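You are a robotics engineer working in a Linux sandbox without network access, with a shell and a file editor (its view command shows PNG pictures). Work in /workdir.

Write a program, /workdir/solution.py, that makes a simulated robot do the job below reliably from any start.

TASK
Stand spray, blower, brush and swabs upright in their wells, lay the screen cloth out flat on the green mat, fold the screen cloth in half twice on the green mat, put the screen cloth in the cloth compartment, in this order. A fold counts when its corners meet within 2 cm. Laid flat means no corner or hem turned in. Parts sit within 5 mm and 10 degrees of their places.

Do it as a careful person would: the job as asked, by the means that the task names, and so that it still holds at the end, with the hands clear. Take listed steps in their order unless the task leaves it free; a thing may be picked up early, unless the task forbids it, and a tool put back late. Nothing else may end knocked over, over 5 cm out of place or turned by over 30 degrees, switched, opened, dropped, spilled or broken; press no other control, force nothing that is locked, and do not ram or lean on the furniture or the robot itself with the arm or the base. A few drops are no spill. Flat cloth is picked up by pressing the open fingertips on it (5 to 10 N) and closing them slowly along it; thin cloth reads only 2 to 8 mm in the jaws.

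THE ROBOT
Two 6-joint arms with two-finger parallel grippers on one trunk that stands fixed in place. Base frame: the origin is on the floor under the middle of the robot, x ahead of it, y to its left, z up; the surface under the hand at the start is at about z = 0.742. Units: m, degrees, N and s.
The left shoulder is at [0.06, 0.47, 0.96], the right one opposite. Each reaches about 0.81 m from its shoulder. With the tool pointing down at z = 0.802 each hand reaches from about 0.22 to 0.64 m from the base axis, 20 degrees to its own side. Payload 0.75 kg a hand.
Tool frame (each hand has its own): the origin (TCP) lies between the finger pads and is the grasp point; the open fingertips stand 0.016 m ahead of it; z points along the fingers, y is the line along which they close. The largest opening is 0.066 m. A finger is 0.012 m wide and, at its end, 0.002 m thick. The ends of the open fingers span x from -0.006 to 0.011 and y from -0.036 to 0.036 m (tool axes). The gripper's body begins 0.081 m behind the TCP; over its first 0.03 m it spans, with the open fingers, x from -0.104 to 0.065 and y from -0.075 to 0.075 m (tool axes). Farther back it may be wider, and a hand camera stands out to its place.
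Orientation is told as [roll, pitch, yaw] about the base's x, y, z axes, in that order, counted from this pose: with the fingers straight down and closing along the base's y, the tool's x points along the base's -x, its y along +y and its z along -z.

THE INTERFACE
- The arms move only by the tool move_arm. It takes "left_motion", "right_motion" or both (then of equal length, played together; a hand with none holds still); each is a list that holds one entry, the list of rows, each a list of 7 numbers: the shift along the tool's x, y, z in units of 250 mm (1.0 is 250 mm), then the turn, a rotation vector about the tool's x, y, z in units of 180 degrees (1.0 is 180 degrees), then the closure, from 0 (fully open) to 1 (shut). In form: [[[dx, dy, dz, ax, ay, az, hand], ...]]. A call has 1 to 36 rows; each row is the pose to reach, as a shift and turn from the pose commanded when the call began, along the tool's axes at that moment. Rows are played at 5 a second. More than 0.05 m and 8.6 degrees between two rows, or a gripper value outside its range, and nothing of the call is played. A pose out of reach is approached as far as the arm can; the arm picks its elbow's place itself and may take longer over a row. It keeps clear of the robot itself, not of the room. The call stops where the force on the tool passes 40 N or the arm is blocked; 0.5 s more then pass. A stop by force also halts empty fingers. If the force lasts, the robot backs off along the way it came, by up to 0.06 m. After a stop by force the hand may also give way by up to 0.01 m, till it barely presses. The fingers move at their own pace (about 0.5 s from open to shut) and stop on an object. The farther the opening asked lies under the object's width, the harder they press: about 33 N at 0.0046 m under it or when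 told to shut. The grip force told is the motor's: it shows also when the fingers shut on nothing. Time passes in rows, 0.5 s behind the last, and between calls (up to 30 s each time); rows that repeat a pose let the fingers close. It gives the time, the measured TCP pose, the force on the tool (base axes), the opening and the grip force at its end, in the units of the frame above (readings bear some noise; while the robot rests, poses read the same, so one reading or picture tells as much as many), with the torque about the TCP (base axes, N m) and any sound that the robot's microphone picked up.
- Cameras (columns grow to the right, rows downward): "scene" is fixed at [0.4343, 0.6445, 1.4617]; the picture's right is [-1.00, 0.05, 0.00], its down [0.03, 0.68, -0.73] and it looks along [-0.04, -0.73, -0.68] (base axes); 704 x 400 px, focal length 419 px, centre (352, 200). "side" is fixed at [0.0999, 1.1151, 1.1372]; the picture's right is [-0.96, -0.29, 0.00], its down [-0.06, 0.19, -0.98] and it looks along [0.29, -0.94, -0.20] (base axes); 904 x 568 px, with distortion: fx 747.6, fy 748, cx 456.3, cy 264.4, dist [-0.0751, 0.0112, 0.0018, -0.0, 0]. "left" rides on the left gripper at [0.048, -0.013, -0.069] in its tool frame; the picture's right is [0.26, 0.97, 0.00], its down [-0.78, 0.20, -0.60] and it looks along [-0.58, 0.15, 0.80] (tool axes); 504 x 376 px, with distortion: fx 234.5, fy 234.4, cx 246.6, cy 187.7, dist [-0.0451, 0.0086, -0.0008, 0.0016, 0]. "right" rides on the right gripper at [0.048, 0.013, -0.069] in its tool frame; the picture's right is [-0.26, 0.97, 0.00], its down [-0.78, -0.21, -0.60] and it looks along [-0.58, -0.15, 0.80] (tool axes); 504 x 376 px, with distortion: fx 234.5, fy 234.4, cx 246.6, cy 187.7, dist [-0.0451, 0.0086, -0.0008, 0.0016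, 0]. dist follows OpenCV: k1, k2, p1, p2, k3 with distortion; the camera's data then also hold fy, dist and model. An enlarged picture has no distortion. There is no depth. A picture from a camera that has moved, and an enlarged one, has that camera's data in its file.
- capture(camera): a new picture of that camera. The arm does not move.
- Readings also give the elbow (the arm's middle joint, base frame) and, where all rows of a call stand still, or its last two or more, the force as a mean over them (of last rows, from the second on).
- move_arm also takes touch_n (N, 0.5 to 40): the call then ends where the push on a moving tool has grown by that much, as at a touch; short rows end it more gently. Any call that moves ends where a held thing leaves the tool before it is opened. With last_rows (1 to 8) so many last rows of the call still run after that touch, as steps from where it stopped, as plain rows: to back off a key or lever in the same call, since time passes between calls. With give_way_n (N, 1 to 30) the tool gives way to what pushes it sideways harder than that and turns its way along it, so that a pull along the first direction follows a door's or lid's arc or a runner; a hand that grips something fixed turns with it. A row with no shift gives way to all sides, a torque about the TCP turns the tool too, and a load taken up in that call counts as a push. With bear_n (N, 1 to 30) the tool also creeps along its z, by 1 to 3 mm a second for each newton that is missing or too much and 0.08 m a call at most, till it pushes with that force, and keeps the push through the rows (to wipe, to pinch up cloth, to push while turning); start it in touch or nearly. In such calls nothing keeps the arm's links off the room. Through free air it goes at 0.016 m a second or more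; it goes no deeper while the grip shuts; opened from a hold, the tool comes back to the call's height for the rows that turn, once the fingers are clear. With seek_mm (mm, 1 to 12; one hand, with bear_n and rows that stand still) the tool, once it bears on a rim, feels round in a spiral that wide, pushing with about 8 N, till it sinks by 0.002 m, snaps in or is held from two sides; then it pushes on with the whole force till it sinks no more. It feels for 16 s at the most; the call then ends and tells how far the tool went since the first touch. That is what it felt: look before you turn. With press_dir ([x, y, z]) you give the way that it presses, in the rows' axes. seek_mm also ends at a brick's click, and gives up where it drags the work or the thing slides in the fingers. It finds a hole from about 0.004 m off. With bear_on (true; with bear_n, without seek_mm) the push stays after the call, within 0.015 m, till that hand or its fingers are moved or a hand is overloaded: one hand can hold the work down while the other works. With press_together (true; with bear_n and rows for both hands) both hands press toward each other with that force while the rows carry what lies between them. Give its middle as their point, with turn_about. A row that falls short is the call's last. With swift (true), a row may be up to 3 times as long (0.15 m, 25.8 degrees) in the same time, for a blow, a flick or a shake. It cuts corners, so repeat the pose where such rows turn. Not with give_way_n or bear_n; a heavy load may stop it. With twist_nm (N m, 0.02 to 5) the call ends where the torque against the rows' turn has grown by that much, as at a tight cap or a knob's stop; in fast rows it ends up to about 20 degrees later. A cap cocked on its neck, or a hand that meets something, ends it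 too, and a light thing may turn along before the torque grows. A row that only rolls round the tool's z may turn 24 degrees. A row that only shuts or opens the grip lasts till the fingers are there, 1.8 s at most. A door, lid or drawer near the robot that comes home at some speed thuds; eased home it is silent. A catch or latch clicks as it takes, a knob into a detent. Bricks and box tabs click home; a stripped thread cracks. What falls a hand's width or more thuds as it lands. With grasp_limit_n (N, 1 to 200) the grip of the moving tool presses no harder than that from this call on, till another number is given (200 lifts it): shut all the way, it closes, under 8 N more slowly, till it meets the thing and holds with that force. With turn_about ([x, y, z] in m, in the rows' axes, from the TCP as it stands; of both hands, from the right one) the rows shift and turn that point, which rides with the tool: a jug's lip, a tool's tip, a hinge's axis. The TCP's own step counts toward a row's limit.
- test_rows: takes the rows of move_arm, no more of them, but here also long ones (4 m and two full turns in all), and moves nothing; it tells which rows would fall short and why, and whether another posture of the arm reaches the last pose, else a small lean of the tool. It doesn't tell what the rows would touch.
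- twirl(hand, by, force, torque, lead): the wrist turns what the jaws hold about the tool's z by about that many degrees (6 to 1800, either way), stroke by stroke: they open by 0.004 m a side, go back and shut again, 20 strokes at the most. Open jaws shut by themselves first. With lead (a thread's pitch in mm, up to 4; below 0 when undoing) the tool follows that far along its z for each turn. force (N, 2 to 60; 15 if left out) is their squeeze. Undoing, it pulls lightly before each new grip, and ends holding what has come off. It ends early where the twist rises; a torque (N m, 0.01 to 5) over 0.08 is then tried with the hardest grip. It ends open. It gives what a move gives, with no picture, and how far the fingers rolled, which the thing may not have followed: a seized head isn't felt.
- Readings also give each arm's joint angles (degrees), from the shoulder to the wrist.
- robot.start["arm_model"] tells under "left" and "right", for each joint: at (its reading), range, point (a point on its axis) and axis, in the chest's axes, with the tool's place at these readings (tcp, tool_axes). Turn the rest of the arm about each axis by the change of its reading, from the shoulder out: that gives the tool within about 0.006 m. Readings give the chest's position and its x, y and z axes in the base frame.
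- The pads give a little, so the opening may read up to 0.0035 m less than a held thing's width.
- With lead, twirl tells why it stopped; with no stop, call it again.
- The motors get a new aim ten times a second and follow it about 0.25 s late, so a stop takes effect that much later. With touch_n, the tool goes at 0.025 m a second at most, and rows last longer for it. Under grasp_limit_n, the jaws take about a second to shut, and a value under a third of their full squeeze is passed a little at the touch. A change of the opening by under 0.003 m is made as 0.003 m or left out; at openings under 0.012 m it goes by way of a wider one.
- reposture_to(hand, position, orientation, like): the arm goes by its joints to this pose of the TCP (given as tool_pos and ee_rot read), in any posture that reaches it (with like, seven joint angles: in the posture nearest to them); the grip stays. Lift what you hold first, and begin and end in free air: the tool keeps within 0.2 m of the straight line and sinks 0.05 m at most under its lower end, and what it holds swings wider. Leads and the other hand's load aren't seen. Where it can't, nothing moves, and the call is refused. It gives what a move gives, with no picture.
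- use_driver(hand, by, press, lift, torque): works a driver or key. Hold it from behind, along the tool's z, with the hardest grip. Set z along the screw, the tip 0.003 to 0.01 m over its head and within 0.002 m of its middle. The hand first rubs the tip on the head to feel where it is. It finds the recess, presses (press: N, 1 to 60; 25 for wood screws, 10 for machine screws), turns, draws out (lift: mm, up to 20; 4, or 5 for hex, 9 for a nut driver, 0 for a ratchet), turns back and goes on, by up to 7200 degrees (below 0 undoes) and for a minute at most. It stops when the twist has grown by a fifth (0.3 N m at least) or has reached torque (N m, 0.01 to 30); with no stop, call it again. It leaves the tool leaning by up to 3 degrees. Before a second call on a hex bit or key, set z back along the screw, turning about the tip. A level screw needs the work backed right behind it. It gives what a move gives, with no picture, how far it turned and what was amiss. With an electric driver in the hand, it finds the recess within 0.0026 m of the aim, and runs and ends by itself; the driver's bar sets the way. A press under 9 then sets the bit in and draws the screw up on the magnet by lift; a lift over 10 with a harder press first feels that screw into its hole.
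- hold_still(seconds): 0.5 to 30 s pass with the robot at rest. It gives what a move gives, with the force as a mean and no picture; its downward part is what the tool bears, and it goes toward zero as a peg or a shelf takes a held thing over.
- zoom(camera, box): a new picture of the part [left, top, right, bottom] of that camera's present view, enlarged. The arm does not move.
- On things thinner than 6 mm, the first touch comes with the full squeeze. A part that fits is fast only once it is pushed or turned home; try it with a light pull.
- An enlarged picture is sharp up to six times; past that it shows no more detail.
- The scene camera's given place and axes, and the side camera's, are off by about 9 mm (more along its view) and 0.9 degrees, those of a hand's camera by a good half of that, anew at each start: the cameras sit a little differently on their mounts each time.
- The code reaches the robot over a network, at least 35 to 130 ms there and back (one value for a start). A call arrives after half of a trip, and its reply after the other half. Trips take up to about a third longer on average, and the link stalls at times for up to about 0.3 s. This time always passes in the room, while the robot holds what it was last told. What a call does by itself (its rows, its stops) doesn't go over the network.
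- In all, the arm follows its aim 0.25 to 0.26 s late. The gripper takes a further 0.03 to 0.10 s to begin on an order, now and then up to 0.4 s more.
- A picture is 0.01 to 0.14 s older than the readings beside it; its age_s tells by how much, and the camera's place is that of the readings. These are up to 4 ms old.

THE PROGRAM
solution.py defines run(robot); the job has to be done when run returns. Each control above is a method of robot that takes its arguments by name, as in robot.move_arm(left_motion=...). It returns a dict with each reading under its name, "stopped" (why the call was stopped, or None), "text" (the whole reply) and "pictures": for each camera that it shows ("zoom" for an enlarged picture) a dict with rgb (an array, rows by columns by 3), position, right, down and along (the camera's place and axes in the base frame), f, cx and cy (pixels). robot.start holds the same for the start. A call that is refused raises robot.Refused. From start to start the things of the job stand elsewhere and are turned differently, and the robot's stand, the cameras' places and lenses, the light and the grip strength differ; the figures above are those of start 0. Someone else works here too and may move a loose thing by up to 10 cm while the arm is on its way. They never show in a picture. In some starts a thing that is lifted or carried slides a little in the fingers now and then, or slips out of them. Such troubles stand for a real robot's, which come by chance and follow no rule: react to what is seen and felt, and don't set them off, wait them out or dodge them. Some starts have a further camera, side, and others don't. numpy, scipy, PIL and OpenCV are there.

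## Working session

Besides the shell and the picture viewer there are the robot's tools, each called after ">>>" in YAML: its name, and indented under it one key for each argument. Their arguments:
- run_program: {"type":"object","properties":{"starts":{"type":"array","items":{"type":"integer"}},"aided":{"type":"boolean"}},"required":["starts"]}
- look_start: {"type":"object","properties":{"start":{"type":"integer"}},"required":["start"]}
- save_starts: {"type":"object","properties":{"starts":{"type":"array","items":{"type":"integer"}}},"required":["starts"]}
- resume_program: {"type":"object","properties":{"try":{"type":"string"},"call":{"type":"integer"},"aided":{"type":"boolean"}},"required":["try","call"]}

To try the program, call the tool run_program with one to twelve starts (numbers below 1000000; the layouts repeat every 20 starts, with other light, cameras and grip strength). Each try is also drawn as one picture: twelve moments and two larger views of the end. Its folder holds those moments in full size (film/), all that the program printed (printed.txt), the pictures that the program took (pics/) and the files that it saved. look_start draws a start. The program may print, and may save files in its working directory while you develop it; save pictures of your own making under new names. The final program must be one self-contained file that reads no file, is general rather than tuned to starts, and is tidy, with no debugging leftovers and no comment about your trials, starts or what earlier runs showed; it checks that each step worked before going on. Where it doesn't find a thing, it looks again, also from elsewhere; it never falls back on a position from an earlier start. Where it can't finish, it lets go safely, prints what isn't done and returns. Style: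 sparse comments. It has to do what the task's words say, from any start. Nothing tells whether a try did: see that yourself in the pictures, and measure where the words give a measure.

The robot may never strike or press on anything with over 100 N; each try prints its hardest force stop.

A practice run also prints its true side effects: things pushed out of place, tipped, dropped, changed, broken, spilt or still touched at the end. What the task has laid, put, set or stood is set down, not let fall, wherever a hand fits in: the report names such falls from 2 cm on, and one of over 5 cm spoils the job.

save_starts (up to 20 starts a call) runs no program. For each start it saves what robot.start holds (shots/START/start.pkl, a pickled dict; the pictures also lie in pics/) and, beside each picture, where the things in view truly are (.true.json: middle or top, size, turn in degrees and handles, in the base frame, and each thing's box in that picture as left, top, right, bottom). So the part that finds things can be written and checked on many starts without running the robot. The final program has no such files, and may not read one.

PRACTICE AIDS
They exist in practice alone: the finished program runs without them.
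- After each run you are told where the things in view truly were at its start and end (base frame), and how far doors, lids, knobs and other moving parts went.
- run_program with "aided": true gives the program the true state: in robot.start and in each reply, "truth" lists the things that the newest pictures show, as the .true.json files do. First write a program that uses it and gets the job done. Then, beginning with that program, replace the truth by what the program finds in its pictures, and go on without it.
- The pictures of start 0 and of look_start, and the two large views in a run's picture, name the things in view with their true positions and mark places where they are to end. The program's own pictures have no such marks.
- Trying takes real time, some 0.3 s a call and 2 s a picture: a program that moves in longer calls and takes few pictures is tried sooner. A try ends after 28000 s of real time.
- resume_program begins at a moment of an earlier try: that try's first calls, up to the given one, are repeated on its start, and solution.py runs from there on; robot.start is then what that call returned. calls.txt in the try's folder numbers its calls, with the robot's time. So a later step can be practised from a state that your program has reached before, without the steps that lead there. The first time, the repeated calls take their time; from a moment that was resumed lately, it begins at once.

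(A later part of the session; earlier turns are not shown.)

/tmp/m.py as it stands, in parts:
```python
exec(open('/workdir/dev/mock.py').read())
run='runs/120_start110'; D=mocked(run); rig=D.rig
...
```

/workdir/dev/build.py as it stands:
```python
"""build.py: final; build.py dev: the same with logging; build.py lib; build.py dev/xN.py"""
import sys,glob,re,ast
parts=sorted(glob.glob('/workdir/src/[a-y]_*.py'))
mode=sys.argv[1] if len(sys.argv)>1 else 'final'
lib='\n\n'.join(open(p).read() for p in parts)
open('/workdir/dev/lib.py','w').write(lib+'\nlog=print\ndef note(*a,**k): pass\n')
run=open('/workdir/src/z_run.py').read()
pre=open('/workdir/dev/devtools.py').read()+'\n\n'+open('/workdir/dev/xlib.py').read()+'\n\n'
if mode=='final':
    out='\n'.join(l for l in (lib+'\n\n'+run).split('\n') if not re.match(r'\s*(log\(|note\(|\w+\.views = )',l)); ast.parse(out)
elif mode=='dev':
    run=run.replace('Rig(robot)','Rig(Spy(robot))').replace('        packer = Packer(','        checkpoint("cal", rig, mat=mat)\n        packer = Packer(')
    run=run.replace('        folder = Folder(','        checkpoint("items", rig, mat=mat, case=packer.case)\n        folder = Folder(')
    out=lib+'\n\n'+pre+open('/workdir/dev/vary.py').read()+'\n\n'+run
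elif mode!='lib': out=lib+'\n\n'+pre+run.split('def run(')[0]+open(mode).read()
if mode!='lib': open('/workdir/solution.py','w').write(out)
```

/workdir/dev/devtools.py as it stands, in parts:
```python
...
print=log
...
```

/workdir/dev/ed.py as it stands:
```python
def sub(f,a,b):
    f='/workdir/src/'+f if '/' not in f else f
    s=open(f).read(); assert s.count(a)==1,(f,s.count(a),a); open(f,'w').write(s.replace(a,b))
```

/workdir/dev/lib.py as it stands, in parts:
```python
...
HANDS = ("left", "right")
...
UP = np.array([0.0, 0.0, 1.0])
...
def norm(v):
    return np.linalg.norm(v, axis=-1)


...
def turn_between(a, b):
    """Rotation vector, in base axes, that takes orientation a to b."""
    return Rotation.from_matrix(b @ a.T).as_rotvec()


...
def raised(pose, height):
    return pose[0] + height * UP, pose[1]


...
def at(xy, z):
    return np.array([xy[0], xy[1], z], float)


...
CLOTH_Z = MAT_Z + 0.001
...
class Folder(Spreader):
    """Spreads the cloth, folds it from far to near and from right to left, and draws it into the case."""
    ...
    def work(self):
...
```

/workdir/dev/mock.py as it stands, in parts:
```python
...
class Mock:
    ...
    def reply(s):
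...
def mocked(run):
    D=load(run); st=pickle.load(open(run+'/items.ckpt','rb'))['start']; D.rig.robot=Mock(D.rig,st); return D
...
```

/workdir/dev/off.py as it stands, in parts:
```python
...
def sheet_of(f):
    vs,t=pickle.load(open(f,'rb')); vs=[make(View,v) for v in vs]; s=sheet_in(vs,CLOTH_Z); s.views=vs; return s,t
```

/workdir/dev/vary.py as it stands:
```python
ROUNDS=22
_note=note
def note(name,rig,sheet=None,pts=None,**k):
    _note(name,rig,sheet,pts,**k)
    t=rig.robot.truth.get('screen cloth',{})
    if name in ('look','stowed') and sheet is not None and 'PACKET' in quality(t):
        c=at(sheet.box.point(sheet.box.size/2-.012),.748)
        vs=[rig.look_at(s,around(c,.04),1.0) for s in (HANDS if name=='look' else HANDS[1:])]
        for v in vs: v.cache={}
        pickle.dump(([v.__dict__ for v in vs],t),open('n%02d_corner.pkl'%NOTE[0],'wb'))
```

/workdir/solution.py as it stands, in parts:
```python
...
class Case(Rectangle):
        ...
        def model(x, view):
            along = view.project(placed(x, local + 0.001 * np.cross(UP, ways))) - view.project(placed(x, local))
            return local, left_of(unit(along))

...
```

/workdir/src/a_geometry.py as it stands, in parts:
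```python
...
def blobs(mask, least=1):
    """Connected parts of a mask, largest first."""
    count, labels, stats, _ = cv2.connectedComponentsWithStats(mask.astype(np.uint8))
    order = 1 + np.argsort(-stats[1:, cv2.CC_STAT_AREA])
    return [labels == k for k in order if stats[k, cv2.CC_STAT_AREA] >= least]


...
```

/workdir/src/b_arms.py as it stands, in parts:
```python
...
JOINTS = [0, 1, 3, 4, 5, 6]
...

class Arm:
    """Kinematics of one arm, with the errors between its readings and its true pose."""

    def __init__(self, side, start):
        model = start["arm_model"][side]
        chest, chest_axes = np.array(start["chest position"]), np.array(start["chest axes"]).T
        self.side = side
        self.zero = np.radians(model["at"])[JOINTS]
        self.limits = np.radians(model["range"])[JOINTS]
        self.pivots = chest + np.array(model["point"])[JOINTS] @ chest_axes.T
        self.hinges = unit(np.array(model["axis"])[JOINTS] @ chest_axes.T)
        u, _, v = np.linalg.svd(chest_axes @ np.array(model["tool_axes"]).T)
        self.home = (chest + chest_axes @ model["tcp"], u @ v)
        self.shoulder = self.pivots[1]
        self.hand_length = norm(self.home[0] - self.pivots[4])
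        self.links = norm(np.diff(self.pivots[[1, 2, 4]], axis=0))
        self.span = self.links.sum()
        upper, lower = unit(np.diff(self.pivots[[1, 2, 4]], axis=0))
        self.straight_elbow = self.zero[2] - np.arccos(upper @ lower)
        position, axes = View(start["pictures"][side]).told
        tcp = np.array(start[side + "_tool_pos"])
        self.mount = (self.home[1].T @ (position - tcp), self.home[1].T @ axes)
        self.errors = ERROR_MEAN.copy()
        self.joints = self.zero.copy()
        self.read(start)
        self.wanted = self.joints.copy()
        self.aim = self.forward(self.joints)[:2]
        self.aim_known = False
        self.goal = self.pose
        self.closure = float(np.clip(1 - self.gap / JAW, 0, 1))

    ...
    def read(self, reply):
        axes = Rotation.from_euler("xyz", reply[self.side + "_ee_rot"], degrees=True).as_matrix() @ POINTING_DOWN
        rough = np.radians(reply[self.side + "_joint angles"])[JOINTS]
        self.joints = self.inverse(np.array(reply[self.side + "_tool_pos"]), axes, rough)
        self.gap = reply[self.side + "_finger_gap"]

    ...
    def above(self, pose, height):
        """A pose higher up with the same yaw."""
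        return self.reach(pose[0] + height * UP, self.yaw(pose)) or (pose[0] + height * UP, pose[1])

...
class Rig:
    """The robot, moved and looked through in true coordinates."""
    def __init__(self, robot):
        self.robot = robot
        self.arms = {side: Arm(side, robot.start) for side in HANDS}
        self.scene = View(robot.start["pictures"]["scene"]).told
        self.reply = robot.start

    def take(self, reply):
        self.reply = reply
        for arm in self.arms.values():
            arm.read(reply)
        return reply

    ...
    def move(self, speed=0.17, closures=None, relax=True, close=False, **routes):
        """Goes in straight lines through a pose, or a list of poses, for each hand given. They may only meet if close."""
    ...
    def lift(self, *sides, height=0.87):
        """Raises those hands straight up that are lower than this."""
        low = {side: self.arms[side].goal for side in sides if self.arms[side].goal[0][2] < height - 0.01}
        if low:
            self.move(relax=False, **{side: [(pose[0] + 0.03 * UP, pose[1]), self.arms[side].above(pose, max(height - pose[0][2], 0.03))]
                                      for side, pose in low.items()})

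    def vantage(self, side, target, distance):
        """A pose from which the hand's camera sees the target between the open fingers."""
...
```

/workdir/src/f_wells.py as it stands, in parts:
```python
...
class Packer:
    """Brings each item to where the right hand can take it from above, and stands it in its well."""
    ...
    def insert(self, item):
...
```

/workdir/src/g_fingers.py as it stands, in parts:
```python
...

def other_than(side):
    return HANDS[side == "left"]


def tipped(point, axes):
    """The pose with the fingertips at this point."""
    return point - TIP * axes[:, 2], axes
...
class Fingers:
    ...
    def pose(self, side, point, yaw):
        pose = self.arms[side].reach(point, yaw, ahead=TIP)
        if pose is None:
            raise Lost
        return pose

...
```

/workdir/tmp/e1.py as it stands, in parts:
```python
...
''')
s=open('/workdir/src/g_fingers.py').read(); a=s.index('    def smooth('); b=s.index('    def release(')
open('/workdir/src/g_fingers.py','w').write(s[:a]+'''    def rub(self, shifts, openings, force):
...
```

```bash
cd /workdir && cat src/f_wells.py
```

```text
# ---------------------------------------------------------------- putting the items into their wells

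TRAVEL_Z = 0.92
HOVER = 0.09
GRIP_FORCE = 20
TABLE_END = -0.505
WELL_DEPTH = CASE_Z - FLOOR_Z
# How far aside each try at a well aims; every third also feels round for it.
TRIES = [(0, 0), (0, 0), (0, 0), (0, 0.002), (0, -0.002), (0, 0), (0.002, 0), (-0.002, 0), (0, 0)]
LOOKOUTS = [(0.56, 0.24), (0.42, 0.28), (0.46, -0.08), (0.44, -0.42), (0.66, 0.05), (0.66, -0.3)]


def hand_boxes(opening):
    """Low and high corners, in tool axes, of boxes around the body, the camera and the fingers."""
    boxes = [((-0.104, -0.075, -0.3), (0.065, 0.075, -0.081)), ((0.028, -0.04, -0.09), (0.07, 0.04, -0.05))]
    for back in np.arange(0.006, 0.1, 0.012):
        half = opening / 2 + 0.003 + 0.42 * back
        boxes.append(((-0.006 - 0.1 * back, -half, TIP - back - 0.006), (0.009 + 0.1 * back, half, TIP - back + 0.006)))
    return np.moveaxis(np.array(boxes), 1, 0)


def room(poses, opening, points):
    """The least distance that the hand keeps from these points, and its body and camera from the table."""
    low, high = hand_boxes(opening)
    least = 0.05
    for position, axes in poses:
        local = ((points[norm(points - position) < 0.24] - position) @ axes)[:, None]
        lowest = position[2] + np.minimum(low[:2] * axes[2], high[:2] * axes[2]).sum(1).min()
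        least = min(least, lowest - MAT_Z, np.maximum(low - local, local - high).max(2).min(initial=1))
    return least


def backed(pose, distance):
    return pose[0] - distance * pose[1][:, 2], pose[1]


def way_in(pose):
    """From travelling height to a pose, the last stretch along the fingers."""
    hover = backed(pose, HOVER)
    return [raised(hover, max(0.0, TRAVEL_Z - hover[0][2])), hover, backed(pose, HOVER / 2), pose]


def heap_in(views):
    """Points that are yellow in every view that shows them."""
    points = np.moveaxis(np.mgrid[0.22:0.7:0.012, -0.3:0.5:0.012, 0.75:0.83:0.012], 0, -1).reshape(-1, 3)
    shown = np.array([view.shows(points) for view in views])
    yellow = np.array([sample(yellowness(view), view.project(points), 0) > 0.5 for view in views])
    return points[(yellow | ~shown).all(0) & (yellow & shown).any(0)] - 0.012 * UP


def fixtures(mat):
    """Points on the robot's platform, and on the wall, the tester box and its leaning sign around the mat."""
    platform = np.mgrid[0.17:0.17:1j, -0.56:0.56:0.02, 0.775:0.835:4j].reshape(3, -1).T
    wall = np.mgrid[-0.36:0.44:0.02, TABLE_END:TABLE_END:1j, 0.75:1.2:0.02].reshape(3, -1).T
    tester = np.mgrid[0.127:0.235:12j, 0.545:0.8:30j, 0.77:0.81:5j].reshape(3, -1).T
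    sign = np.linspace((0.235, 0, 0.77), (0.395, 0, 1.0), 20)[:, None] + np.outer(np.arange(0.44, 0.8, 0.015), (0, 1, 0))
    return np.r_[platform, np.r_[wall, tester, sign.reshape(-1, 3)] + at(mat.centre, 0)]


class Packer:
    """Brings each item to where the right hand can take it from above, and stands it in its well."""

    def __init__(self, rig, mat, items):
        self.rig, self.mat, self.items = rig, mat, items
        self.case, self.heap, self.fixed = None, np.zeros((0, 3)), fixtures(mat)
        self.held, self.refuge, self.tried = None, None, []

    def loose(self):
        return [item for item in self.items if not item.packed]

    def obstacles(self, item):
        corners = self.case.corners(CASE_Z)
        return np.concatenate([self.heap, self.fixed, *np.linspace(corners, np.roll(corners, 1, 0), 20)] + [
            other.surface(other.foot, other.axis, 0.01) for other in self.items if other is not item and other.foot is not None])

    def go_look(self, side, spot, distance):
        rig, other = self.rig, HANDS[side == "left"]
        spot = spot[0], max(spot[1], self.mat.centre[1] + TABLE_END + 0.12)
        rig.lift(*HANDS, height=TRAVEL_Z)
        rig.move(speed=0.22, closures={side: 0.0} if self.held is None else None,
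                 **{side: rig.vantage(side, at(spot, TABLE_Z), distance), other: rig.parked(other)})
        return rig.look(side)

    def find_case(self):
        """Finds the case by its empty wells or, once they are filled, by the items. Gives the view."""
        loose, packed = self.loose(), [item for item in self.items if item.packed]
        for aside in ((0, 0), (0.08, 0.06), (-0.02, -0.1)):
            if len(loose) > 1:
                spot = self.mat.point([0.0, -0.335]) if self.case is None else self.case.point([0.04, 0])
                view = self.go_look("right", spot + aside, 0.3)
                case, rating = Case.rough(view, loose, packed).fit(view, loose, (0.005, 0.005, 0.002, 1.5), packed, outline=True)
            else:
                view = self.go_look("right", self.case.point([-0.025, 0.015]) + aside, 0.35)
                case, rating = Case.rough(view, loose, packed).fit_items(view, packed)
            log("case", case.centre, case.yaw, case.z, rating)
            if rating > LIKELY:
                self.set_case(case)
                return view
        raise GiveUp("the kit case was not found")

    def set_case(self, case):
        self.case = case
        for item in self.items:
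            if item.packed:
                item.foot = case.well(item) - WELL_DEPTH * UP

    def knows_others(self, item):
        return all(other.sure for other in self.loose() if other is not item)

    def survey(self, item):
        """Finds this item, and on the way the other loose ones and the heap of cloth."""
        spots = LOOKOUTS if item.foot is None else [item.foot[:2]] + LOOKOUTS
        views, best = [], (0.0,)
        for spot in spots:
            views.append(self.go_look("left" if spot[1] > 0 else "right", spot, 0.42))
            pair = [views[-1], self.rig.look("scene")]
            if len(views) == 1 and (spot[1] > 0 or not len(self.heap)):
                self.heap = heap_in(pair)
            for other in self.loose():
                if other is item or other.foot is None or spot[1] > 0:
                    found = other.find(pair)
                    if other is item:
                        best = max(best, found, key=lambda place: place[0])
                    elif found[0] > (LIKELY if other.foot is None else SURE):
                        other.foot, other.axis, other.sure = *found[1:], found[0] > SURE
            if best[0] > SURE and (len(views) > 1 or self.knows_others(item)):
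                break
        if best[0] < LIKELY:
            raise GiveUp(f"the {item.name} was not found")
        item.foot, item.axis = best[1:]

    def grips(self, item, side):
        """Poses in which this hand could take the item, each with its cost."""
        arm, centre = self.rig.arms[side], item.foot + item.grip * item.axis
        out = arm.outward(centre)
        if item.axis[2] > 0.7:
            return [((centre, facing(out + swing, lean)), abs(swing) / 60 + abs(lean - 25) / 25)
                    for swing in range(-90, 91, 15) for lean in (0, 15, 20, 26, 33, 40, 48, 56, 64)]
        grips = []
        for lean, spin, roll in itertools.product((40, 32, 26, 20, 10, 0, -15, -30, -45), (180, 0), (0, 12, -12, 24, -24)):
            axes = rotation(np.radians(roll) * item.axis) @ facing(bearing(-item.axis), lean, spin)
            short = max(0.0, TIP + (0.002 + abs(axes[2, :2]) @ (0.006, item.radius + 0.011) - item.radius) / -axes[2, 2])
            if short < TIP - 0.003:
                grips.append((backed((centre, axes), short),
                              abs(lean - 32) / 20 if lean >= 20 and spin and not roll else 4 + (abs(lean) + 2 * abs(roll)) / 20))
        return grips

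    def drops(self, item, side, grip):
        """Poses on the mat at which to let go: upright where the grip allows it, else lying in a handier way."""
        arm, right = self.rig.arms[side], self.rig.arms["right"]
        foot, axis = (item.foot - grip[0]) @ grip[1], item.axis @ grip[1]
        upright = axis[2] < -0.3 and axis[0] < 0.1 and (item.axis[2] > 0.7 or abs(grip[1][2, 1]) < 0.1)
        for local in itertools.product((-0.04, -0.08, -0.12, 0.0), (0.06, 0.02, 0.1, -0.04) if upright else (0.06, 0.0, 0.11, -0.05)):
            spot = self.mat.point(local)
            out = arm.outward(spot)
            if upright:
                if all(right.can(pose) for pose in way_in((at(spot, MAT_Z + item.grip), facing(90)))):
                    for swing in (0, 25, -25):
                        axes = facing(out + swing, np.degrees(np.arctan2(-axis[0], -axis[2])))
                        yield at(spot, MAT_Z) - axes @ foot, axes
            else:
                for heading in (105, -5, 125):
                    turn, centre = yawed(heading - bearing(-item.axis)), item.foot + item.grip * item.axis
                    yield at(spot, centre[2] + MAT_Z - TABLE_Z) + turn @ (grip[0] - centre), turn @ grip[1]

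    def route(self, item, side, grip, drop, opening, obstacles):
        """A way from grip to drop that clears everything, or None. It runs low only if all other items have been found."""
        arm, body = self.rig.arms[side], (item.surface(item.foot, item.axis, 0.012) - grip[0]) @ grip[1]
        if not all(arm.can(pose) for pose in way_in(drop)) or room(way_in(drop), opening, obstacles) < 0.016:
            return None
        for height in sorted((0.015, 0.04, 0.07, 0.1, 0.145), reverse=not self.knows_others(item)):
            route = [raised(grip, height), raised(drop, height)]
            poses = route[:1] + arm.line(*route, 14)
            points = np.array([position + body @ axes.T for position, axes in poses])
            near = obstacles[obstacles[:, 2] > points[..., 2].min() - 0.015]
            if (points[..., 2].min() > MAT_Z + 0.008 and all(arm.can(pose) for pose in poses)
                    and room(poses[1:], item.width, obstacles) > 0.012
                    and (not len(near) or cKDTree(near).query(points[1:].reshape(-1, 3))[0].min() > 0.016)):
                return route + [raised(drop, 0.012)]
        return None

    def plan(self, item):
        """The clearest way to bring the item onto the mat: its room, side, opening, grip and route; or None."""
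        obstacles, choices = self.obstacles(item), []
        for side in HANDS:
            for grip, cost in self.grips(item, side):
                if all(self.rig.arms[side].can(pose) for pose in way_in(grip)):
                    cost += sum(norm(point - grip[0]) < 0.012 and norm(turn_between(axes, grip[1])) < 0.4 for point, axes in self.tried)
                    for play in (0.02, 0.012):
                        opening = min(JAW, 2 * item.radius + play)
                        clear = room(way_in(grip), opening, obstacles)
                        choices.append((cost + 2 * (play < 0.02) + 400 * max(0.0, 0.016 - clear), clear, side, opening, grip))
        for _, clear, side, opening, grip in sorted(choices, key=lambda choice: choice[0])[:60]:
            for drop in self.drops(item, side, grip):
                route = self.route(item, side, grip, drop, opening, obstacles)
                if route:
                    return clear, side, opening, grip, route
        return None

    def take(self, item, side, grip, opening):
        """Looks at the item once more from close by and grips it. Gives how far it was from where it was thought."""
        rig, arm, other = self.rig, self.rig.arms[side], HANDS[side == "left"]
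        rig.lift(*HANDS, height=TRAVEL_Z)
        if norm(rig.arms[other].goal[0] - grip[0]) < 0.35:
            rig.park(other)
        if rig.move(speed=0.22, closures={side: 0.0}, **{side: way_in(grip)[:2]}):
            raise Lost
        view = rig.look(side)
        rating, foot, axis = item.on_table(item.foot, item.axis, [view], 0.006)
        note("hover", rig, item=item, place=(foot, axis), view=view, rating=rating)
        if rating > SURE and norm(foot - item.foot) > 0.02:
            item.foot, item.axis = foot, axis
            raise Moved
        if rating < LIKELY + (0.05 if norm(foot - item.foot) > 0.004 else -0.05) or norm(foot - item.foot) > 0.02:
            raise Lost
        turn = yawed(bearing(axis) - bearing(item.axis)) if axis[2] < 0.7 else np.eye(3)
        grip, shift = (foot + turn @ (grip[0] - item.foot), turn @ grip[1]), foot - item.foot
        item.foot, item.axis = foot, axis
        if rig.move(speed=0.07, closures={side: 1 - opening / JAW}, **{side: [backed(grip, HOVER - 0.01), grip]}):
            self.fixed = np.r_[self.fixed, tip_of(arm.pose) + np.outer((-0.5, 0.5), opening * grip[1][:, 1])]
            rig.move(**{side: backed(arm.goal, 0.04)})
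            raise Lost
        rig.settle(side)
        rig.jaws({side: 0.0}, grasp_limit_n=GRIP_FORCE)
        position, axes = arm.pose
        self.held, self.refuge = ((foot - position) @ axes, axis @ axes), grip
        log("gripped", item.name, side, arm.gap, rig.reply[side + "_finger_force"], self.held)
        self.check_grip(item, side)
        return shift

    def check_grip(self, item, side):
        """Keeps track of where the held item is, and of whether it still is held."""
        position, axes = self.rig.arms[side].pose
        item.foot, item.axis = position + axes @ self.held[0], axes @ self.held[1]
        if not 0.4 * item.width < self.rig.arms[side].gap < 2 * item.radius + 0.004:
            raise Lost

    def carry(self, item, side, route, speed=0.14):
        stopped = self.rig.move(speed=speed, **{side: route})
        self.check_grip(item, side)
        if stopped:
            raise Lost

    def see_in_hand(self, item, side):
        view = self.rig.look(side)
        position, axes = view.tool
        self.check_grip(item, side)
        freedom = np.r_[shifts([item.axis, np.cross(item.axis, axes[:, 1]), axes[:, 1]], (0.005, 0.0025, 0.001)),
                        turns([axes[:, 1], np.cross(item.axis, axes[:, 1])], (3, 0.7))]
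        for width in (1, 3):
            rating, foot, axis = item.fit(item.foot, item.axis, [view], freedom * width, 0.06)
            note("held", self.rig, item=item, place=(foot, axis), view=view, rating=rating)
            if rating > LIKELY + 0.05:
                item.foot, item.axis, self.held = foot, axis, ((foot - position) @ axes, axis @ axes)
                return view
        raise Lost

    def standing(self, foot, axes):
        """The pose, turned about like this, at which the held item stands upright on this spot."""
        axes = upright_to(axes @ self.held[1]).T @ axes
        return foot - axes @ self.held[0], axes

    def let_go(self, item, side, play=0.016):
        rig, arm = self.rig, self.rig.arms[side]
        rig.jaws({side: min(JAW, 2 * item.radius + play)}, rows=4, grasp_limit_n=200)
        self.held = None
        rig.move(speed=0.12, **{side: way_in(arm.goal)[1::-1]})

    def set_down(self, item):
        """Puts the item back, if a hand still holds it, and opens that hand."""
        for side, arm in self.rig.arms.items():
            if arm.closure > 0.9:
                if arm.gap > 0.008:
                    height = max(arm.goal[0][2], self.refuge[0][2] + 0.05)
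                    self.rig.move(speed=0.1, **{side: [(at(pose[0], height), pose[1]) for pose in (arm.goal, self.refuge)]
                                                + [raised(self.refuge, 0.025)]})
                    self.rig.press(side, 3, rows=15)
                self.let_go(item, side)

    def bring(self, item, side, opening, grip, route):
        rig = self.rig
        self.tried.append(grip)
        shift = self.take(item, side, grip, opening)
        self.carry(item, side, [(route[0][0] + shift, route[0][1])] + route[1:])
        drop = self.refuge = raised(route[-1], -0.012)
        self.see_in_hand(item, side)
        if item.axis[2] > 0.7:
            drop = self.standing(at(item.foot, MAT_Z), drop[1])
        self.carry(item, side, [raised(drop, 0.012), raised(drop, 0.004)], 0.06)
        rig.settle(side)
        rig.press(side, 3, rows=6)
        self.check_grip(item, side)
        note("stood", rig, item=item)
        self.let_go(item, side)

    def aim(self, item):
        """With the item in hand beside its well, gives where the well is."""
        others = [other for other in self.items if other.packed] + [item]
        for _ in range(3):
            axes = facing(90 + self.case.yaw)
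            beside = at(self.case.point(item.well + [-0.045, 0.012]), self.case.z + 0.016)
            self.carry(item, "right", self.standing(beside, axes))
            view = self.see_in_hand(item, "right")
            case, rating = self.case.fit(view, self.loose(), (0.003, 0.003, 0.001, 0.5), others)
            close, match = case.fit(view, [item], (0.001, 0.001, 0.0001, 0.01), others)
            note("well", self.rig, item=item, case=close, view=view, rating=(rating, match))
            if min(rating, match) > LIKELY and item.foot[2] > case.z + 0.004:
                self.set_case(case)
                return close.well(item)
            if min(rating, match) <= LIKELY:
                self.find_case()
                self.cross_case(item)
        raise Lost

    def cross_case(self, item):
        over = at(self.case.point([0.0, item.well[1] + 0.012]), self.case.z + 0.018)
        self.carry(item, "right", [self.standing(at(item.foot, max(item.foot[2], over[2])), self.rig.arms["right"].goal[1]),
                                   self.standing(over, facing(90 + self.case.yaw))])

    def push_in(self, item, well, **options):
        """Presses the item down and gives how deep it then is in the well."""
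        self.rig.press("right", 4, rows=8, **options)
        self.check_grip(item, "right")
        note("in", self.rig, item=item, well=well)
        return well[2] - item.foot[2]

    def insert(self, item):
        rig, arm = self.rig, self.rig.arms["right"]
        self.carry(item, "right", raised(arm.goal, 0.02), 0.08)
        self.see_in_hand(item, "right")
        self.cross_case(item)
        for attempt, aside in enumerate(TRIES):
            well, axes = self.aim(item) + at(aside, 0), facing(90 + self.case.yaw)
            self.carry(item, "right", self.standing(well + 0.017 * UP, axes), 0.08)
            rig.home_in("right", [self.standing(well + height * UP, axes) for height in (0.013, 0.01, 0.007, 0.004, -0.005)])
            depth = self.push_in(item, well)
            if depth < 0.004 and attempt % 3 == 2:
                depth = self.push_in(item, well, seek_mm=4)
            if 0.004 < depth < WELL_DEPTH - 0.005:
                depth = self.push_in(item, well)
            if depth > 0.008:
                return self.let_go(item, "right", 0.012)
            self.carry(item, "right", raised(arm.goal, depth + 0.016), 0.06)
        raise Lost

    def seated(self, item, view):
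        """Whether the item is seen to stand in its well."""
        home = self.case.well(item) - WELL_DEPTH * UP
        rating, item.foot, item.axis = item.fit(home, UP, [view], np.r_[shifts(np.eye(3), (0.0015, 0.0015, 0.005)),
                                                                      turns(np.eye(3)[:2], (2, 2))], 0.06)
        note("seated", self.rig, item=item, place=(item.foot, item.axis), view=view, rating=rating, well=home)
        return rating > LIKELY - 0.1 and self.in_well(item)

    def in_well(self, item):
        return abs(item.foot + WELL_DEPTH * UP - self.case.well(item)).max() < 0.008 and item.axis[2] > np.cos(np.radians(8))

    def step(self, item):
        """One move that brings the item nearer to its well."""
        grip = (item.foot + item.grip * item.axis, facing(90 + self.case.yaw))
        opening = min(JAW, 2 * item.radius + 0.016)
        if (item.axis[2] > 0.96 and all(self.rig.arms["right"].can(pose) for pose in way_in(grip))
                and room(way_in(grip), opening, self.obstacles(item)) > 0.004):
            self.take(item, "right", grip, opening)
            self.insert(item)
            item.packed = self.seated(item, self.rig.look("right"))
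            if not item.packed:
                raise Lost
            return
        plan = self.plan(item)
        if plan is None:
            raise Lost
        log("plan", item.name, plan[:3], plan[3][0], lean_of(plan[3]), [p[0] for p in plan[4]])
        self.bring(item, *plan[1:])

    def pack(self, item):
        known = False
        for _ in range(12):
            if not known:
                self.survey(item)
                if self.in_well(item):
                    item.packed = True
                    return
            try:
                self.step(item)
                known = True
            except Lost as lost:
                log("LOST", item.name, traceback.format_exc().split("\n")[-6:-2])
                known = isinstance(lost, Moved)
                self.set_down(item)
            if item.packed:
                return
        raise GiveUp(f"the {item.name} could not be stood in its well")

    def confirm(self, view):
        """Stands those items in their wells again that are no longer seen there."""
        for item in self.items:
            item.packed = self.seated(item, view)
        for item in self.loose():
            self.pack(item)
```

```bash
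cd /workdir && grep -n "\.reply\|\.limits" dev/devtools.py dev/xlib.py dev/vary.py dev/mock.py src/*.py; cat > /tmp/e.py <<'E'
import sys; sys.path.insert(0,'/workdir/dev')
from ed import sub
f='/workdir/src/b_arms.py'
sub(f,'        self.limits = np.radians(model["range"])[JOINTS]\n','')
sub(f,'        self.reply = robot.start\n','')
sub(f,'        self.reply = reply\n','')
sub('/workdir/src/f_wells.py',', rig.reply[side + "_finger_force"]','')
sub('/workdir/src/a_geometry.py','count, labels, stats, _ =','_, labels, stats, _ =')
E
python3 /tmp/e.py; python3 dev/build.py; python3 dev/lint.py; sed -n '596p;1031p;1459p' solution.py; awk 'length>135{print NR": "$0}' solution.py; cat /tmp/m.py; cat dev/mock.py | head -60
```

```text
dev/xlib.py:8:    log('slide',r,a.pose[0],a.goal[0],rig.reply[side+'_contact_force'])
dev/xlib.py:15:def forces(rig,tag): log(tag,[(rig.reply[s+'_contact_force'],rig.arms[s].pose[0].round(3).tolist(),rig.arms[s].gap) for s in HANDS],rig.robot.time)
dev/xlib.py:83:        'z %.1f %.1f' % tuple(((t + s * y * a.gap / 2)[2] - MAT_Z) * 1000 for s in (-1, 1)), 'gap', a.gap, rig.reply['right_finger_force'], rig.reply['right_contact_force'])
dev/mock.py:22:                    if (q<a.limits[:,0]-.01).any() or (q>a.limits[:,1]+.01).any(): print('   LIMIT',side,np.degrees(q).round(),[f.name for f in traceback.extract_stack()][-7:-3]); break
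dev/mock.py:25:        return s.reply()
dev/mock.py:27:        s.state[hand]=[np.array(position),Rotation.from_euler('xyz',orientation,degrees=True).as_matrix()@POINTING_DOWN,s.state[hand][2],np.radians(like)[JOINTS]]; return s.reply()
src/b_arms.py:26:        self.limits = np.radians(model["range"])[JOINTS]
src/b_arms.py:202:        self.reply = robot.start
src/b_arms.py:205:        self.reply = reply
src/f_wells.py:227:        log("gripped", item.name, side, arm.gap, rig.reply[side + "_finger_force"], self.held)
unused top ['run']
unused methods []
unused attrs set()
unused local spots {'toward'}
dups []
long [594, 1031, 1460] 2249
['        print("The kit is packed.")', '        print(f"Stopped: {str(trouble) or type(trouble).__name__}. Not done: {\', \'.join(undone)}.")']

        spots = [gaussian_filter(grid.warp(view, item.mask(view), FLOOR_Z + 0.04), 2) * grid.warp(view, item.mask(view), FLOOR_Z + 0.06)
                if all(self.rig.arms[side].can(pose) for pose in way_in(grip)):
594:             self.move(relax=False, **{side: [(pose[0] + 0.03 * UP, pose[1]), self.arms[side].above(pose, max(height - pose[0][2], 0.03))]
1031:         spots = [gaussian_filter(grid.warp(view, item.mask(view), FLOOR_Z + 0.04), 2) * grid.warp(view, item.mask(view), FLOOR_Z + 0.06)
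1460:                     cost += sum(norm(point - grip[0]) < 0.012 and norm(turn_between(axes, grip[1])) < 0.4 for point, axes in self.tried)
exec(open('/workdir/dev/mock.py').read())
run='runs/120_start110'; D=mocked(run); rig=D.rig
def go(n):
    s,t=sheet_of(run+'/%s_look.pkl'%n); rig.lift(*HANDS,height=.9); Rig.look=lambda r,c,box=None:s.views[-1]
    rig.move(speed=.22,closures=dict.fromkeys(HANDS,0.0),**{side:rig.vantage(side,at(s.centre,CLOTH_Z),.48) for side in HANDS}); print(n,rig.robot.t); return s
D.smooth_corners(go('n43')); D.fingers.put_down(); print(rig.robot.t)
D.fold_second(go('n45')); D.fingers.put_down()
s=go('n48'); Packer.find_case=lambda p:s.views[0]; Packer.confirm=lambda s,v:None
print(D.stow(s))
exec(open('/workdir/dev/off.py').read())
import traceback
class Mock:
    class Refused(Exception): pass
    def __init__(s,rig,start): s.rig=rig; s.start=start; s.state={k:[*a.aim,a.closure,a.joints.copy()] for k,a in rig.arms.items()}; s.n=0; s.t=0
    def reply(s):
        r=dict(stopped=None)
        for k,(p,R,c,q) in s.state.items():
            a=s.rig.arms[k]; q=a.inverse(p,R,q); s.state[k][3]=q
            load=a.torques(q); q2=q+DROOP[0]+DROOP[1]*load; p2,R2=a.forward(q2)[:2]
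            if norm(a.forward(q)[0]-p)>.004: print('   OUT OF REACH',k,p,[f.name for f in traceback.extract_stack()][-7:-3])
            j=np.zeros(7); j[JOINTS]=np.degrees(q2)
            r.update({k+'_tool_pos':p2,k+'_ee_rot':Rotation.from_matrix(R2@POINTING_DOWN).as_euler('xyz',degrees=True),k+'_joint angles':j,k+'_finger_gap':max(.003,JAW*(1-c)),k+'_finger_force':0})
        return r
    def move_arm(s,**k):
        s.n+=1
        for side in HANDS:
            if side+'_motion' in k:
                rows=k[side+'_motion'][0]; p,R,c,q=s.state[side]; a=s.rig.arms[side]
                for row in rows:
                    p1=p+R@np.array(row[:3])*.25; R1=R@rotation(np.array(row[3:6])*np.pi); q=a.inverse(p1,R1,q)
                    if (q<a.limits[:,0]-.01).any() or (q>a.limits[:,1]+.01).any(): print('   LIMIT',side,np.degrees(q).round(),[f.name for f in traceback.extract_stack()][-7:-3]); break
                s.state[side]=[p1,R1,row[6],q]
        s.t+=len(rows)/5+.6
        return s.reply()
    def reposture_to(s,hand,position,orientation,like):
        s.state[hand]=[np.array(position),Rotation.from_euler('xyz',orientation,degrees=True).as_matrix()@POINTING_DOWN,s.state[hand][2],np.radians(like)[JOINTS]]; return s.reply()
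def mocked(run):
    D=load(run); st=pickle.load(open(run+'/items.ckpt','rb'))['start']; D.rig.robot=Mock(D.rig,st); return D
Sheet.shift_in=lambda *a:np.zeros(2)
def true_corners(rig): return np.zeros((4,3))
```

```bash
cd /workdir && cat src/c_calibration.py | head -200; grep -n "^\s*#" solution.py | cut -c1-170
```

```text
# ---------------------------------------------------------------- calibration on the mat

MAT_SIZE = (0.38, 0.40)
# Tool positions from the mat's middle, with lean and spin, from which the hand cameras see the mat.
SURVEY = {
    "right": [(-0.16, -0.36, 1.02, 0, 50), (-0.02, -0.33, 0.88, 15, 80), (0.08, -0.30, 0.95, -5, 100),
              (0.06, -0.16, 1.04, 0, 70), (-0.08, -0.20, 0.86, 5, 20), (-0.18, -0.14, 0.90, 25, -10),
              (-0.16, -0.02, 1.05, -20, -30), (-0.18, 0.10, 0.93, 5, -85), (-0.04, 0.10, 0.98, 30, -60),
              (-0.12, -0.06, 1.08, -10, 10)],
    "left": [(-0.12, 0.50, 1.00, -10, -65), (0.06, 0.46, 0.96, 10, -75), (0.18, 0.36, 0.97, 40, -95),
             (0.02, 0.30, 1.06, 0, -45), (-0.14, 0.32, 0.95, 5, -5), (-0.20, 0.18, 1.06, -10, 30),
             (-0.18, 0.08, 0.92, 30, 60), (-0.08, 0.08, 0.95, 45, 10), (0.02, 0.16, 0.94, 40, -45),
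             (-0.12, 0.24, 1.08, -15, -15)],
}


class Rectangle:
    def __init__(self, centre, yaw, size):
        self.centre, self.yaw, self.size = np.array(centre, float), float(yaw), np.array(size, float)
        self.axes = np.array([towards(yaw), towards(yaw + 90)])

    @classmethod
    def around(cls, points):
        centre, size, yaw = cv2.minAreaRect(np.float32(points) * 1000)
        swap = round((yaw - wrap(yaw, 90)) / 90) % 2
        return cls(np.array(centre) / 1000, wrap(yaw, 90), np.array(size[::-1] if swap else size) / 1000)

    def point(self, local):
        return self.centre + np.asarray(local) @ self.axes

    def local(self, xy):
        return (np.asarray(xy)[..., :2] - self.centre) @ self.axes.T

    def corners(self, z=None):
        xy = self.point(np.array([[-1, -1], [1, -1], [1, 1], [-1, 1]]) * self.size / 2)
        return xy if z is None else np.c_[xy, np.full(4, z)]


def greenness(view):
    _, red, blue = view.colours(1.0)
    return np.where(abs(red - blue) < 0.5, -(red + blue) / 2, 0.0)


def rough_mat(view):
    grid = Raster((0.15, -0.7), (0.9, 0.5), 0.004)
    green = gaussian_filter(grid.warp(view, greenness(view).clip(-0.05, 0.3), MAT_Z), 1.0)
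    wide = cv2.blur(green, (55, 55))
    middle = grid.xy[np.unravel_index(wide.argmax(), grid.shape)]
    distance = abs(grid.xy - middle).max(2)
    inside, outside = np.median(green[distance < 0.12]), np.percentile(green[(distance > 0.24) & (distance < 0.32)], 60)
    parts = blobs(morph(green > (inside + outside) / 2, cv2.MORPH_OPEN, 13), 0.05 / grid.step ** 2)
    if not parts or inside < outside + 0.06:
        return None
    mat = Rectangle.around(grid.xy[parts[0]])
    return mat if mat.size.min() > 0.3 and mat.size.max() < 0.5 else None


def mat_outline(mat, spots, position):
    """Points on the mat's outline, given as (side, part); near sides show their lower edge."""
    corners = mat.corners()
    side = spots[:, 0].astype(int)
    start, end = corners[side], corners[(side + 1) % 4]
    near = (left_of(end - start) * (position[:2] - start)).sum(1) < 0
    return np.c_[start + (end - start) * spots[:, 1:2], np.where(near, TABLE_Z, MAT_Z)]


def mat_edges(view, mat, reach):
    """Steps from mat to table near the expected outline: rows of (side, part, pixel, normal)."""
    spots = np.array(list(itertools.product(range(4), np.linspace(0.03, 0.97, 40))))
    points = mat_outline(mat, spots, view.position)
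    pixels = view.project(points)
    normals = left_of(unit(view.project(mat_outline(mat, spots + [0, 0.002], view.position)) - pixels))
    offsets = np.arange(-reach - 6, reach + 6.1, 0.5)
    lines = pixels[:, None] + offsets[:, None] * normals[:, None]
    light, green, yellow = (sample(image, lines) for image in (view.rgb.mean(2), greenness(view), yellowness(view)))
    k = np.arange(12, len(offsets) - 12)
    inner, outer = k[:, None] - np.arange(6, 13), k[:, None] + np.arange(6, 13)
    dark, bright = light[:, inner].mean(2), light[:, outer].mean(2)
    fits = ((bright > 1.35 * dark) & (green[:, inner].mean(2) > green[:, outer].mean(2) + 0.06)
            & (green[:, outer].mean(2) < 0.07) & (abs(light[:, k + 6] - light[:, k + 12]) < 0.25 * (bright - dark)))
    step = np.where(fits & (yellow[:, outer].mean(2) < 0.4), light[:, k + 2] - light[:, k - 2], 0)
    found = []
    for i in np.flatnonzero(step.max(1) > 6):
        best = k[step[i].argmax()]
        weight = np.diff(light[i, best - 5:best + 6]).clip(0) ** 2
        offset = weight @ (offsets[best - 5:best + 5] + 0.25) / weight.sum()
        found.append(np.r_[spots[i], pixels[i] + offset * normals[i], normals[i]])
    return np.array(found).reshape(-1, 6)


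def edge_misses(view, mat, edges, pose):
    pixels = view.project(mat_outline(mat, edges, pose[0]), pose)
    return ((pixels - edges[:, 2:4]) * edges[:, 4:6]).sum(1)


def align_to_mat(view, mat, reaches, spread=(0.03, 0.1)):
    """Fits the view's pose to the mat and gives the edge points that agree with it."""
    position, axes = view.position, view.axes
    change, edges = np.zeros(6), np.zeros((0, 6))
    for reach in reaches:
        edges = mat_edges(view, mat, reach)
        if len(edges) < 12:
            return edges[:0]

        def misses(x):
            return np.r_[edge_misses(view, mat, edges, (position + x[:3], rotation(x[3:]) @ axes)),
                         x / np.repeat(spread, 3)]
        change = least_squares(misses, change, loss="soft_l1", f_scale=0.5).x
        view.position, view.axes = position + change[:3], rotation(change[3:]) @ axes
    return edges[abs(edge_misses(view, mat, edges, (view.position, view.axes))) < 1.0]


def adjust(rig, mat, views):
    """Fits both arms' error terms and the mat to all edge points at once."""
    count = len(ERROR_MEAN)
    first = np.r_[mat.centre, mat.yaw, mat.size]
    spread = np.r_[ERROR_SPREAD, ERROR_SPREAD, 0.03, 0.03, 3.0, 0.0001, 0.0001]
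    mean = np.r_[ERROR_MEAN, ERROR_MEAN, first[:3], MAT_SIZE]
    torques = [rig.arms[view.camera].torques(view.joints) for view in views]

    def unpack(x):
        x = mean + x * spread
        return {"left": x[:count], "right": x[count:2 * count]}, Rectangle(x[-5:-3], x[-3], x[-2:])

    def pose_of(view, load, errors):
        arm = rig.arms[view.camera]
        return arm.camera(arm.true_pose(view.joints, errors[view.camera], load), errors[view.camera])

    def misses(x):
        errors, guess = unpack(x)
        edge = np.concatenate([edge_misses(view, guess, view.edges, pose_of(view, load, errors))
                               for view, load in zip(views, torques)])
        return np.r_[0.8 * edge / (1 + (edge / 0.7) ** 2) ** 0.25, x]

    now = np.r_[rig.arms["left"].errors, rig.arms["right"].errors, first]
    fit = least_squares(misses, (now - mean) / spread, max_nfev=25)
    errors, mat = unpack(fit.x)
    for side in HANDS:
        rig.arms[side].errors = errors[side]
    for view, load in zip(views, torques):
        view.position, view.axes = pose_of(view, load, errors)
    return mat, float(np.median(abs(fit.fun[:-len(mean)])))


def find_mat(rig):
    mat = rough_mat(rig.look("scene"))
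    for y in (-0.35, -0.1):
        if mat is None:
            rig.move(right=rig.vantage("right", np.array([0.46, y, MAT_Z]), 0.55))
            mat = rough_mat(rig.look("right"))
    if mat is None:
        raise GiveUp("the green mat was not found")
    return mat


def calibrate(rig):
    """Finds the mat, and on it the errors of both arms and of the scene camera."""
    rig.move(**{side: (at(arm.goal[0], max(arm.goal[0][2], 1.02)), arm.goal[1]) for side, arm in rig.arms.items()},
             closures={side: 0.0 for side in HANDS})
    rig.park()
    mat, views = find_mat(rig), []
    for side, spots in SURVEY.items():
        arm = rig.arms[side]
        for dx, dy, z, lean, spin in spots:
            point = at(mat.centre + [dx, dy], z)
            pose = arm.reach(point, arm.outward(point) + spin, least=lean, most=55)
            if pose:
                rig.move(speed=0.22, **{side: pose})
                views.append(rig.look(side))
                views[-1].edges = align_to_mat(views[-1], mat, (50, 12, 3))
        rig.park(side)
    mat, _ = adjust(rig, mat, [view for view in views if len(view.edges)])
    for reach in (5, 2):
        for view in views:
            arm = rig.arms[view.camera]
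            view.position, view.axes = arm.camera(arm.true_pose(view.joints))
            view.edges = mat_edges(view, mat, reach)
        mat, miss = adjust(rig, mat, [view for view in views if len(view.edges)])
    if miss > 0.8 or any(sum(len(v.edges) for v in views if v.camera == side) < 200 for side in HANDS):
        raise GiveUp("the arms could not be calibrated on the mat")
    for arm in rig.arms.values():
        arm.goal = arm.true_pose(arm.wanted)
    scene = rig.look("scene")
    align_to_mat(scene, mat, (28, 8, 3), spread=(0.008, 0.012))
    rig.scene = (scene.position, scene.axes)
    scene = rig.look_at("scene", mat.corners(MAT_Z))
    align_to_mat(scene, mat, (8, 3), spread=(0.008, 0.012))
    rig.scene = (scene.position, scene.axes)
    return mat
34:# ---------------------------------------------------------------- geometry
209:# ---------------------------------------------------------------- arms
212:# How far each joint trails its aim, by friction and by droop: a fixed part and a part per N m.
215:# Error terms of an arm: joint zeros, sag per N m, stand shift, camera shift, camera turn.
220:# Balls that fit closely around a hand: x, y, z in its tool frame, and the radius.
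616:# ---------------------------------------------------------------- calibration on the mat
619:# Tool positions from the mat's middle, with lean and spin, from which the hand cameras see the mat.
807:# ---------------------------------------------------------------- seeing the items and the case
814:# Ratings from which a match is likely and sure.
1102:# ---------------------------------------------------------------- seeing the cloth
1106:# How far outside the hem its outline is seen.
1109:# A pinch leaves a crease that would turn a corner up, so it is made this far along a hem, and just inside it.
1274:# ---------------------------------------------------------------- putting the items into their wells
1281:# How far aside each try at a well aims; every third also feels round for it.
1665:# ---------------------------------------------------------------- taking and putting down cloth
1814:# ---------------------------------------------------------------- spreading the cloth
1816:# The fingertips' x from the mat's middle and their height as the cloth hangs and as it is laid.
1817:# It touches down on a shallow slope, so that its lower end trails and is not folded under.
2092:# ---------------------------------------------------------------- folding and stowing the cloth
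2096:# How far the cloth's sides may be off in length and in straightness: at first, and where creases will not come out.
2102:# The held end unrolls past its mark by the first of these, or by the second if only one layer is pleated.
2105:# In a thicker grip the lower layer is held by its very edge only.
2108:# The fingertips' y from the case's middle and their height as the packet is drawn over the wall.
2110:# With the fingers pointing ahead like this the bottom layer does the pulling, and the others ride on it.
2220:# ---------------------------------------------------------------- the job
```

```bash
cd /workdir && cat > /tmp/e.py <<'E'
import sys; sys.path.insert(0,'/workdir/dev')
from ed import sub
sub('/workdir/src/g_fingers.py','''def other_than(side):
    return HANDS[side == "left"]


''','')
sub('/workdir/src/b_arms.py','''class Arm:
''','''def other_than(side):
    return HANDS[side == "left"]


class Arm:
''')
f='/workdir/src/f_wells.py'
s=open(f).read().replace('HANDS[side == "left"]','other_than(side)'); open(f,'w').write(s)
sub(f,'''                    cost += sum(norm(point - grip[0]) < 0.012 and norm(turn_between(axes, grip[1])) < 0.4 for point, axes in self.tried)
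''','''                    cost += sum(norm(point - grip[0]) < 0.012 and norm(turn_between(axes, grip[1])) < 0.4
                                for point, axes in self.tried)
''')
sub('/workdir/src/b_arms.py','''            self.move(relax=False, **{side: [(pose[0] + 0.03 * UP, pose[1]), self.arms[side].above(pose, max(height - pose[0][2], 0.03))]
''','''            self.move(relax=False, **{side: [raised(pose, 0.03), self.arms[side].above(pose, max(height - pose[0][2], 0.03))]
''')
E
python3 /tmp/e.py; python3 dev/build.py; python3 dev/lint.py
cat > /tmp/m2.py <<'E'
exec(open('/workdir/dev/mock.py').read().replace("(q<a.limits[:,0]-.01).any() or (q>a.limits[:,1]+.01).any()","False"))
run='runs/128_start131'; D=mocked(run); rig=D.rig
seq=iter(['n48','n49','n50','n52','n55'])
def look(self):
    n=next(seq)
    s,t=sheet_of(run+'/%s_look.pkl'%n); rig.lift(*HANDS,height=.9); Rig.look=lambda r,c,box=None:s.views[-1]
    Packer.find_case=lambda p:s.views[0]
    rig.move(speed=.22,closures=dict.fromkeys(HANDS,0.0),**{side:rig.vantage(side,at(s.centre,CLOTH_Z),.48) for side in HANDS}); print(n,rig.robot.t,self.done); return s
Folder.look=look; Packer.confirm=lambda s,v:None
D.just_set=True
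try: D.work()
except StopIteration: print('end',D.done)
E
python3 /tmp/m2.py 2>&1 | grep -v "settled\|shift\|plan" | tail -30
```

```text
unused top ['run']
unused methods []
unused attrs set()
unused local spots {'toward'}
dups []
long [1035] 2250
['        print("The kit is packed.")', '        print(f"Stopped: {str(trouble) or type(trouble).__name__}. Not done: {\', \'.join(undone)}.")']
n48 3.4 0
misfit 0.294 0.294 [0.014 0.004] -0.3
misfit 0.294 0.294 [0.014 0.004] -0.3
slack 0.30143646743940844 {'left': array([0.001, 0.014]), 'right': array([0.003, 0.002])}
n49 19.8 0
misfit 0.294 0.294 [0.009 0.007] 0.0
n50 46.99999999999999 0
misfit 0.294 0.294 [0.005 0.005] -0.6
pinched [('right', 0.003), ('left', 0.003)]
span 0.2736682082383053 [0.003, 0.003]
n52 78.6 2
misfit 0.147 0.294 [0.007 0.007] 0.0
scooped 0.003 0.027120788994078843
pinched [('right', 0.003)]
n55 123.39999999999999 3
misfit 0.147 0.147 [0.01  0.007] 0.0
scooped 0.003 0.026584173975343024
off [0.003 0.44 ] 0.24555050556009203 (np.float64(0.012362331379175695), np.float64(0.007436384281764602))
end 3
```

```bash
cd /workdir && cp solution.py bak/final_0248.py && cp -r src bak/src_0248
```

```text
(no output)
```

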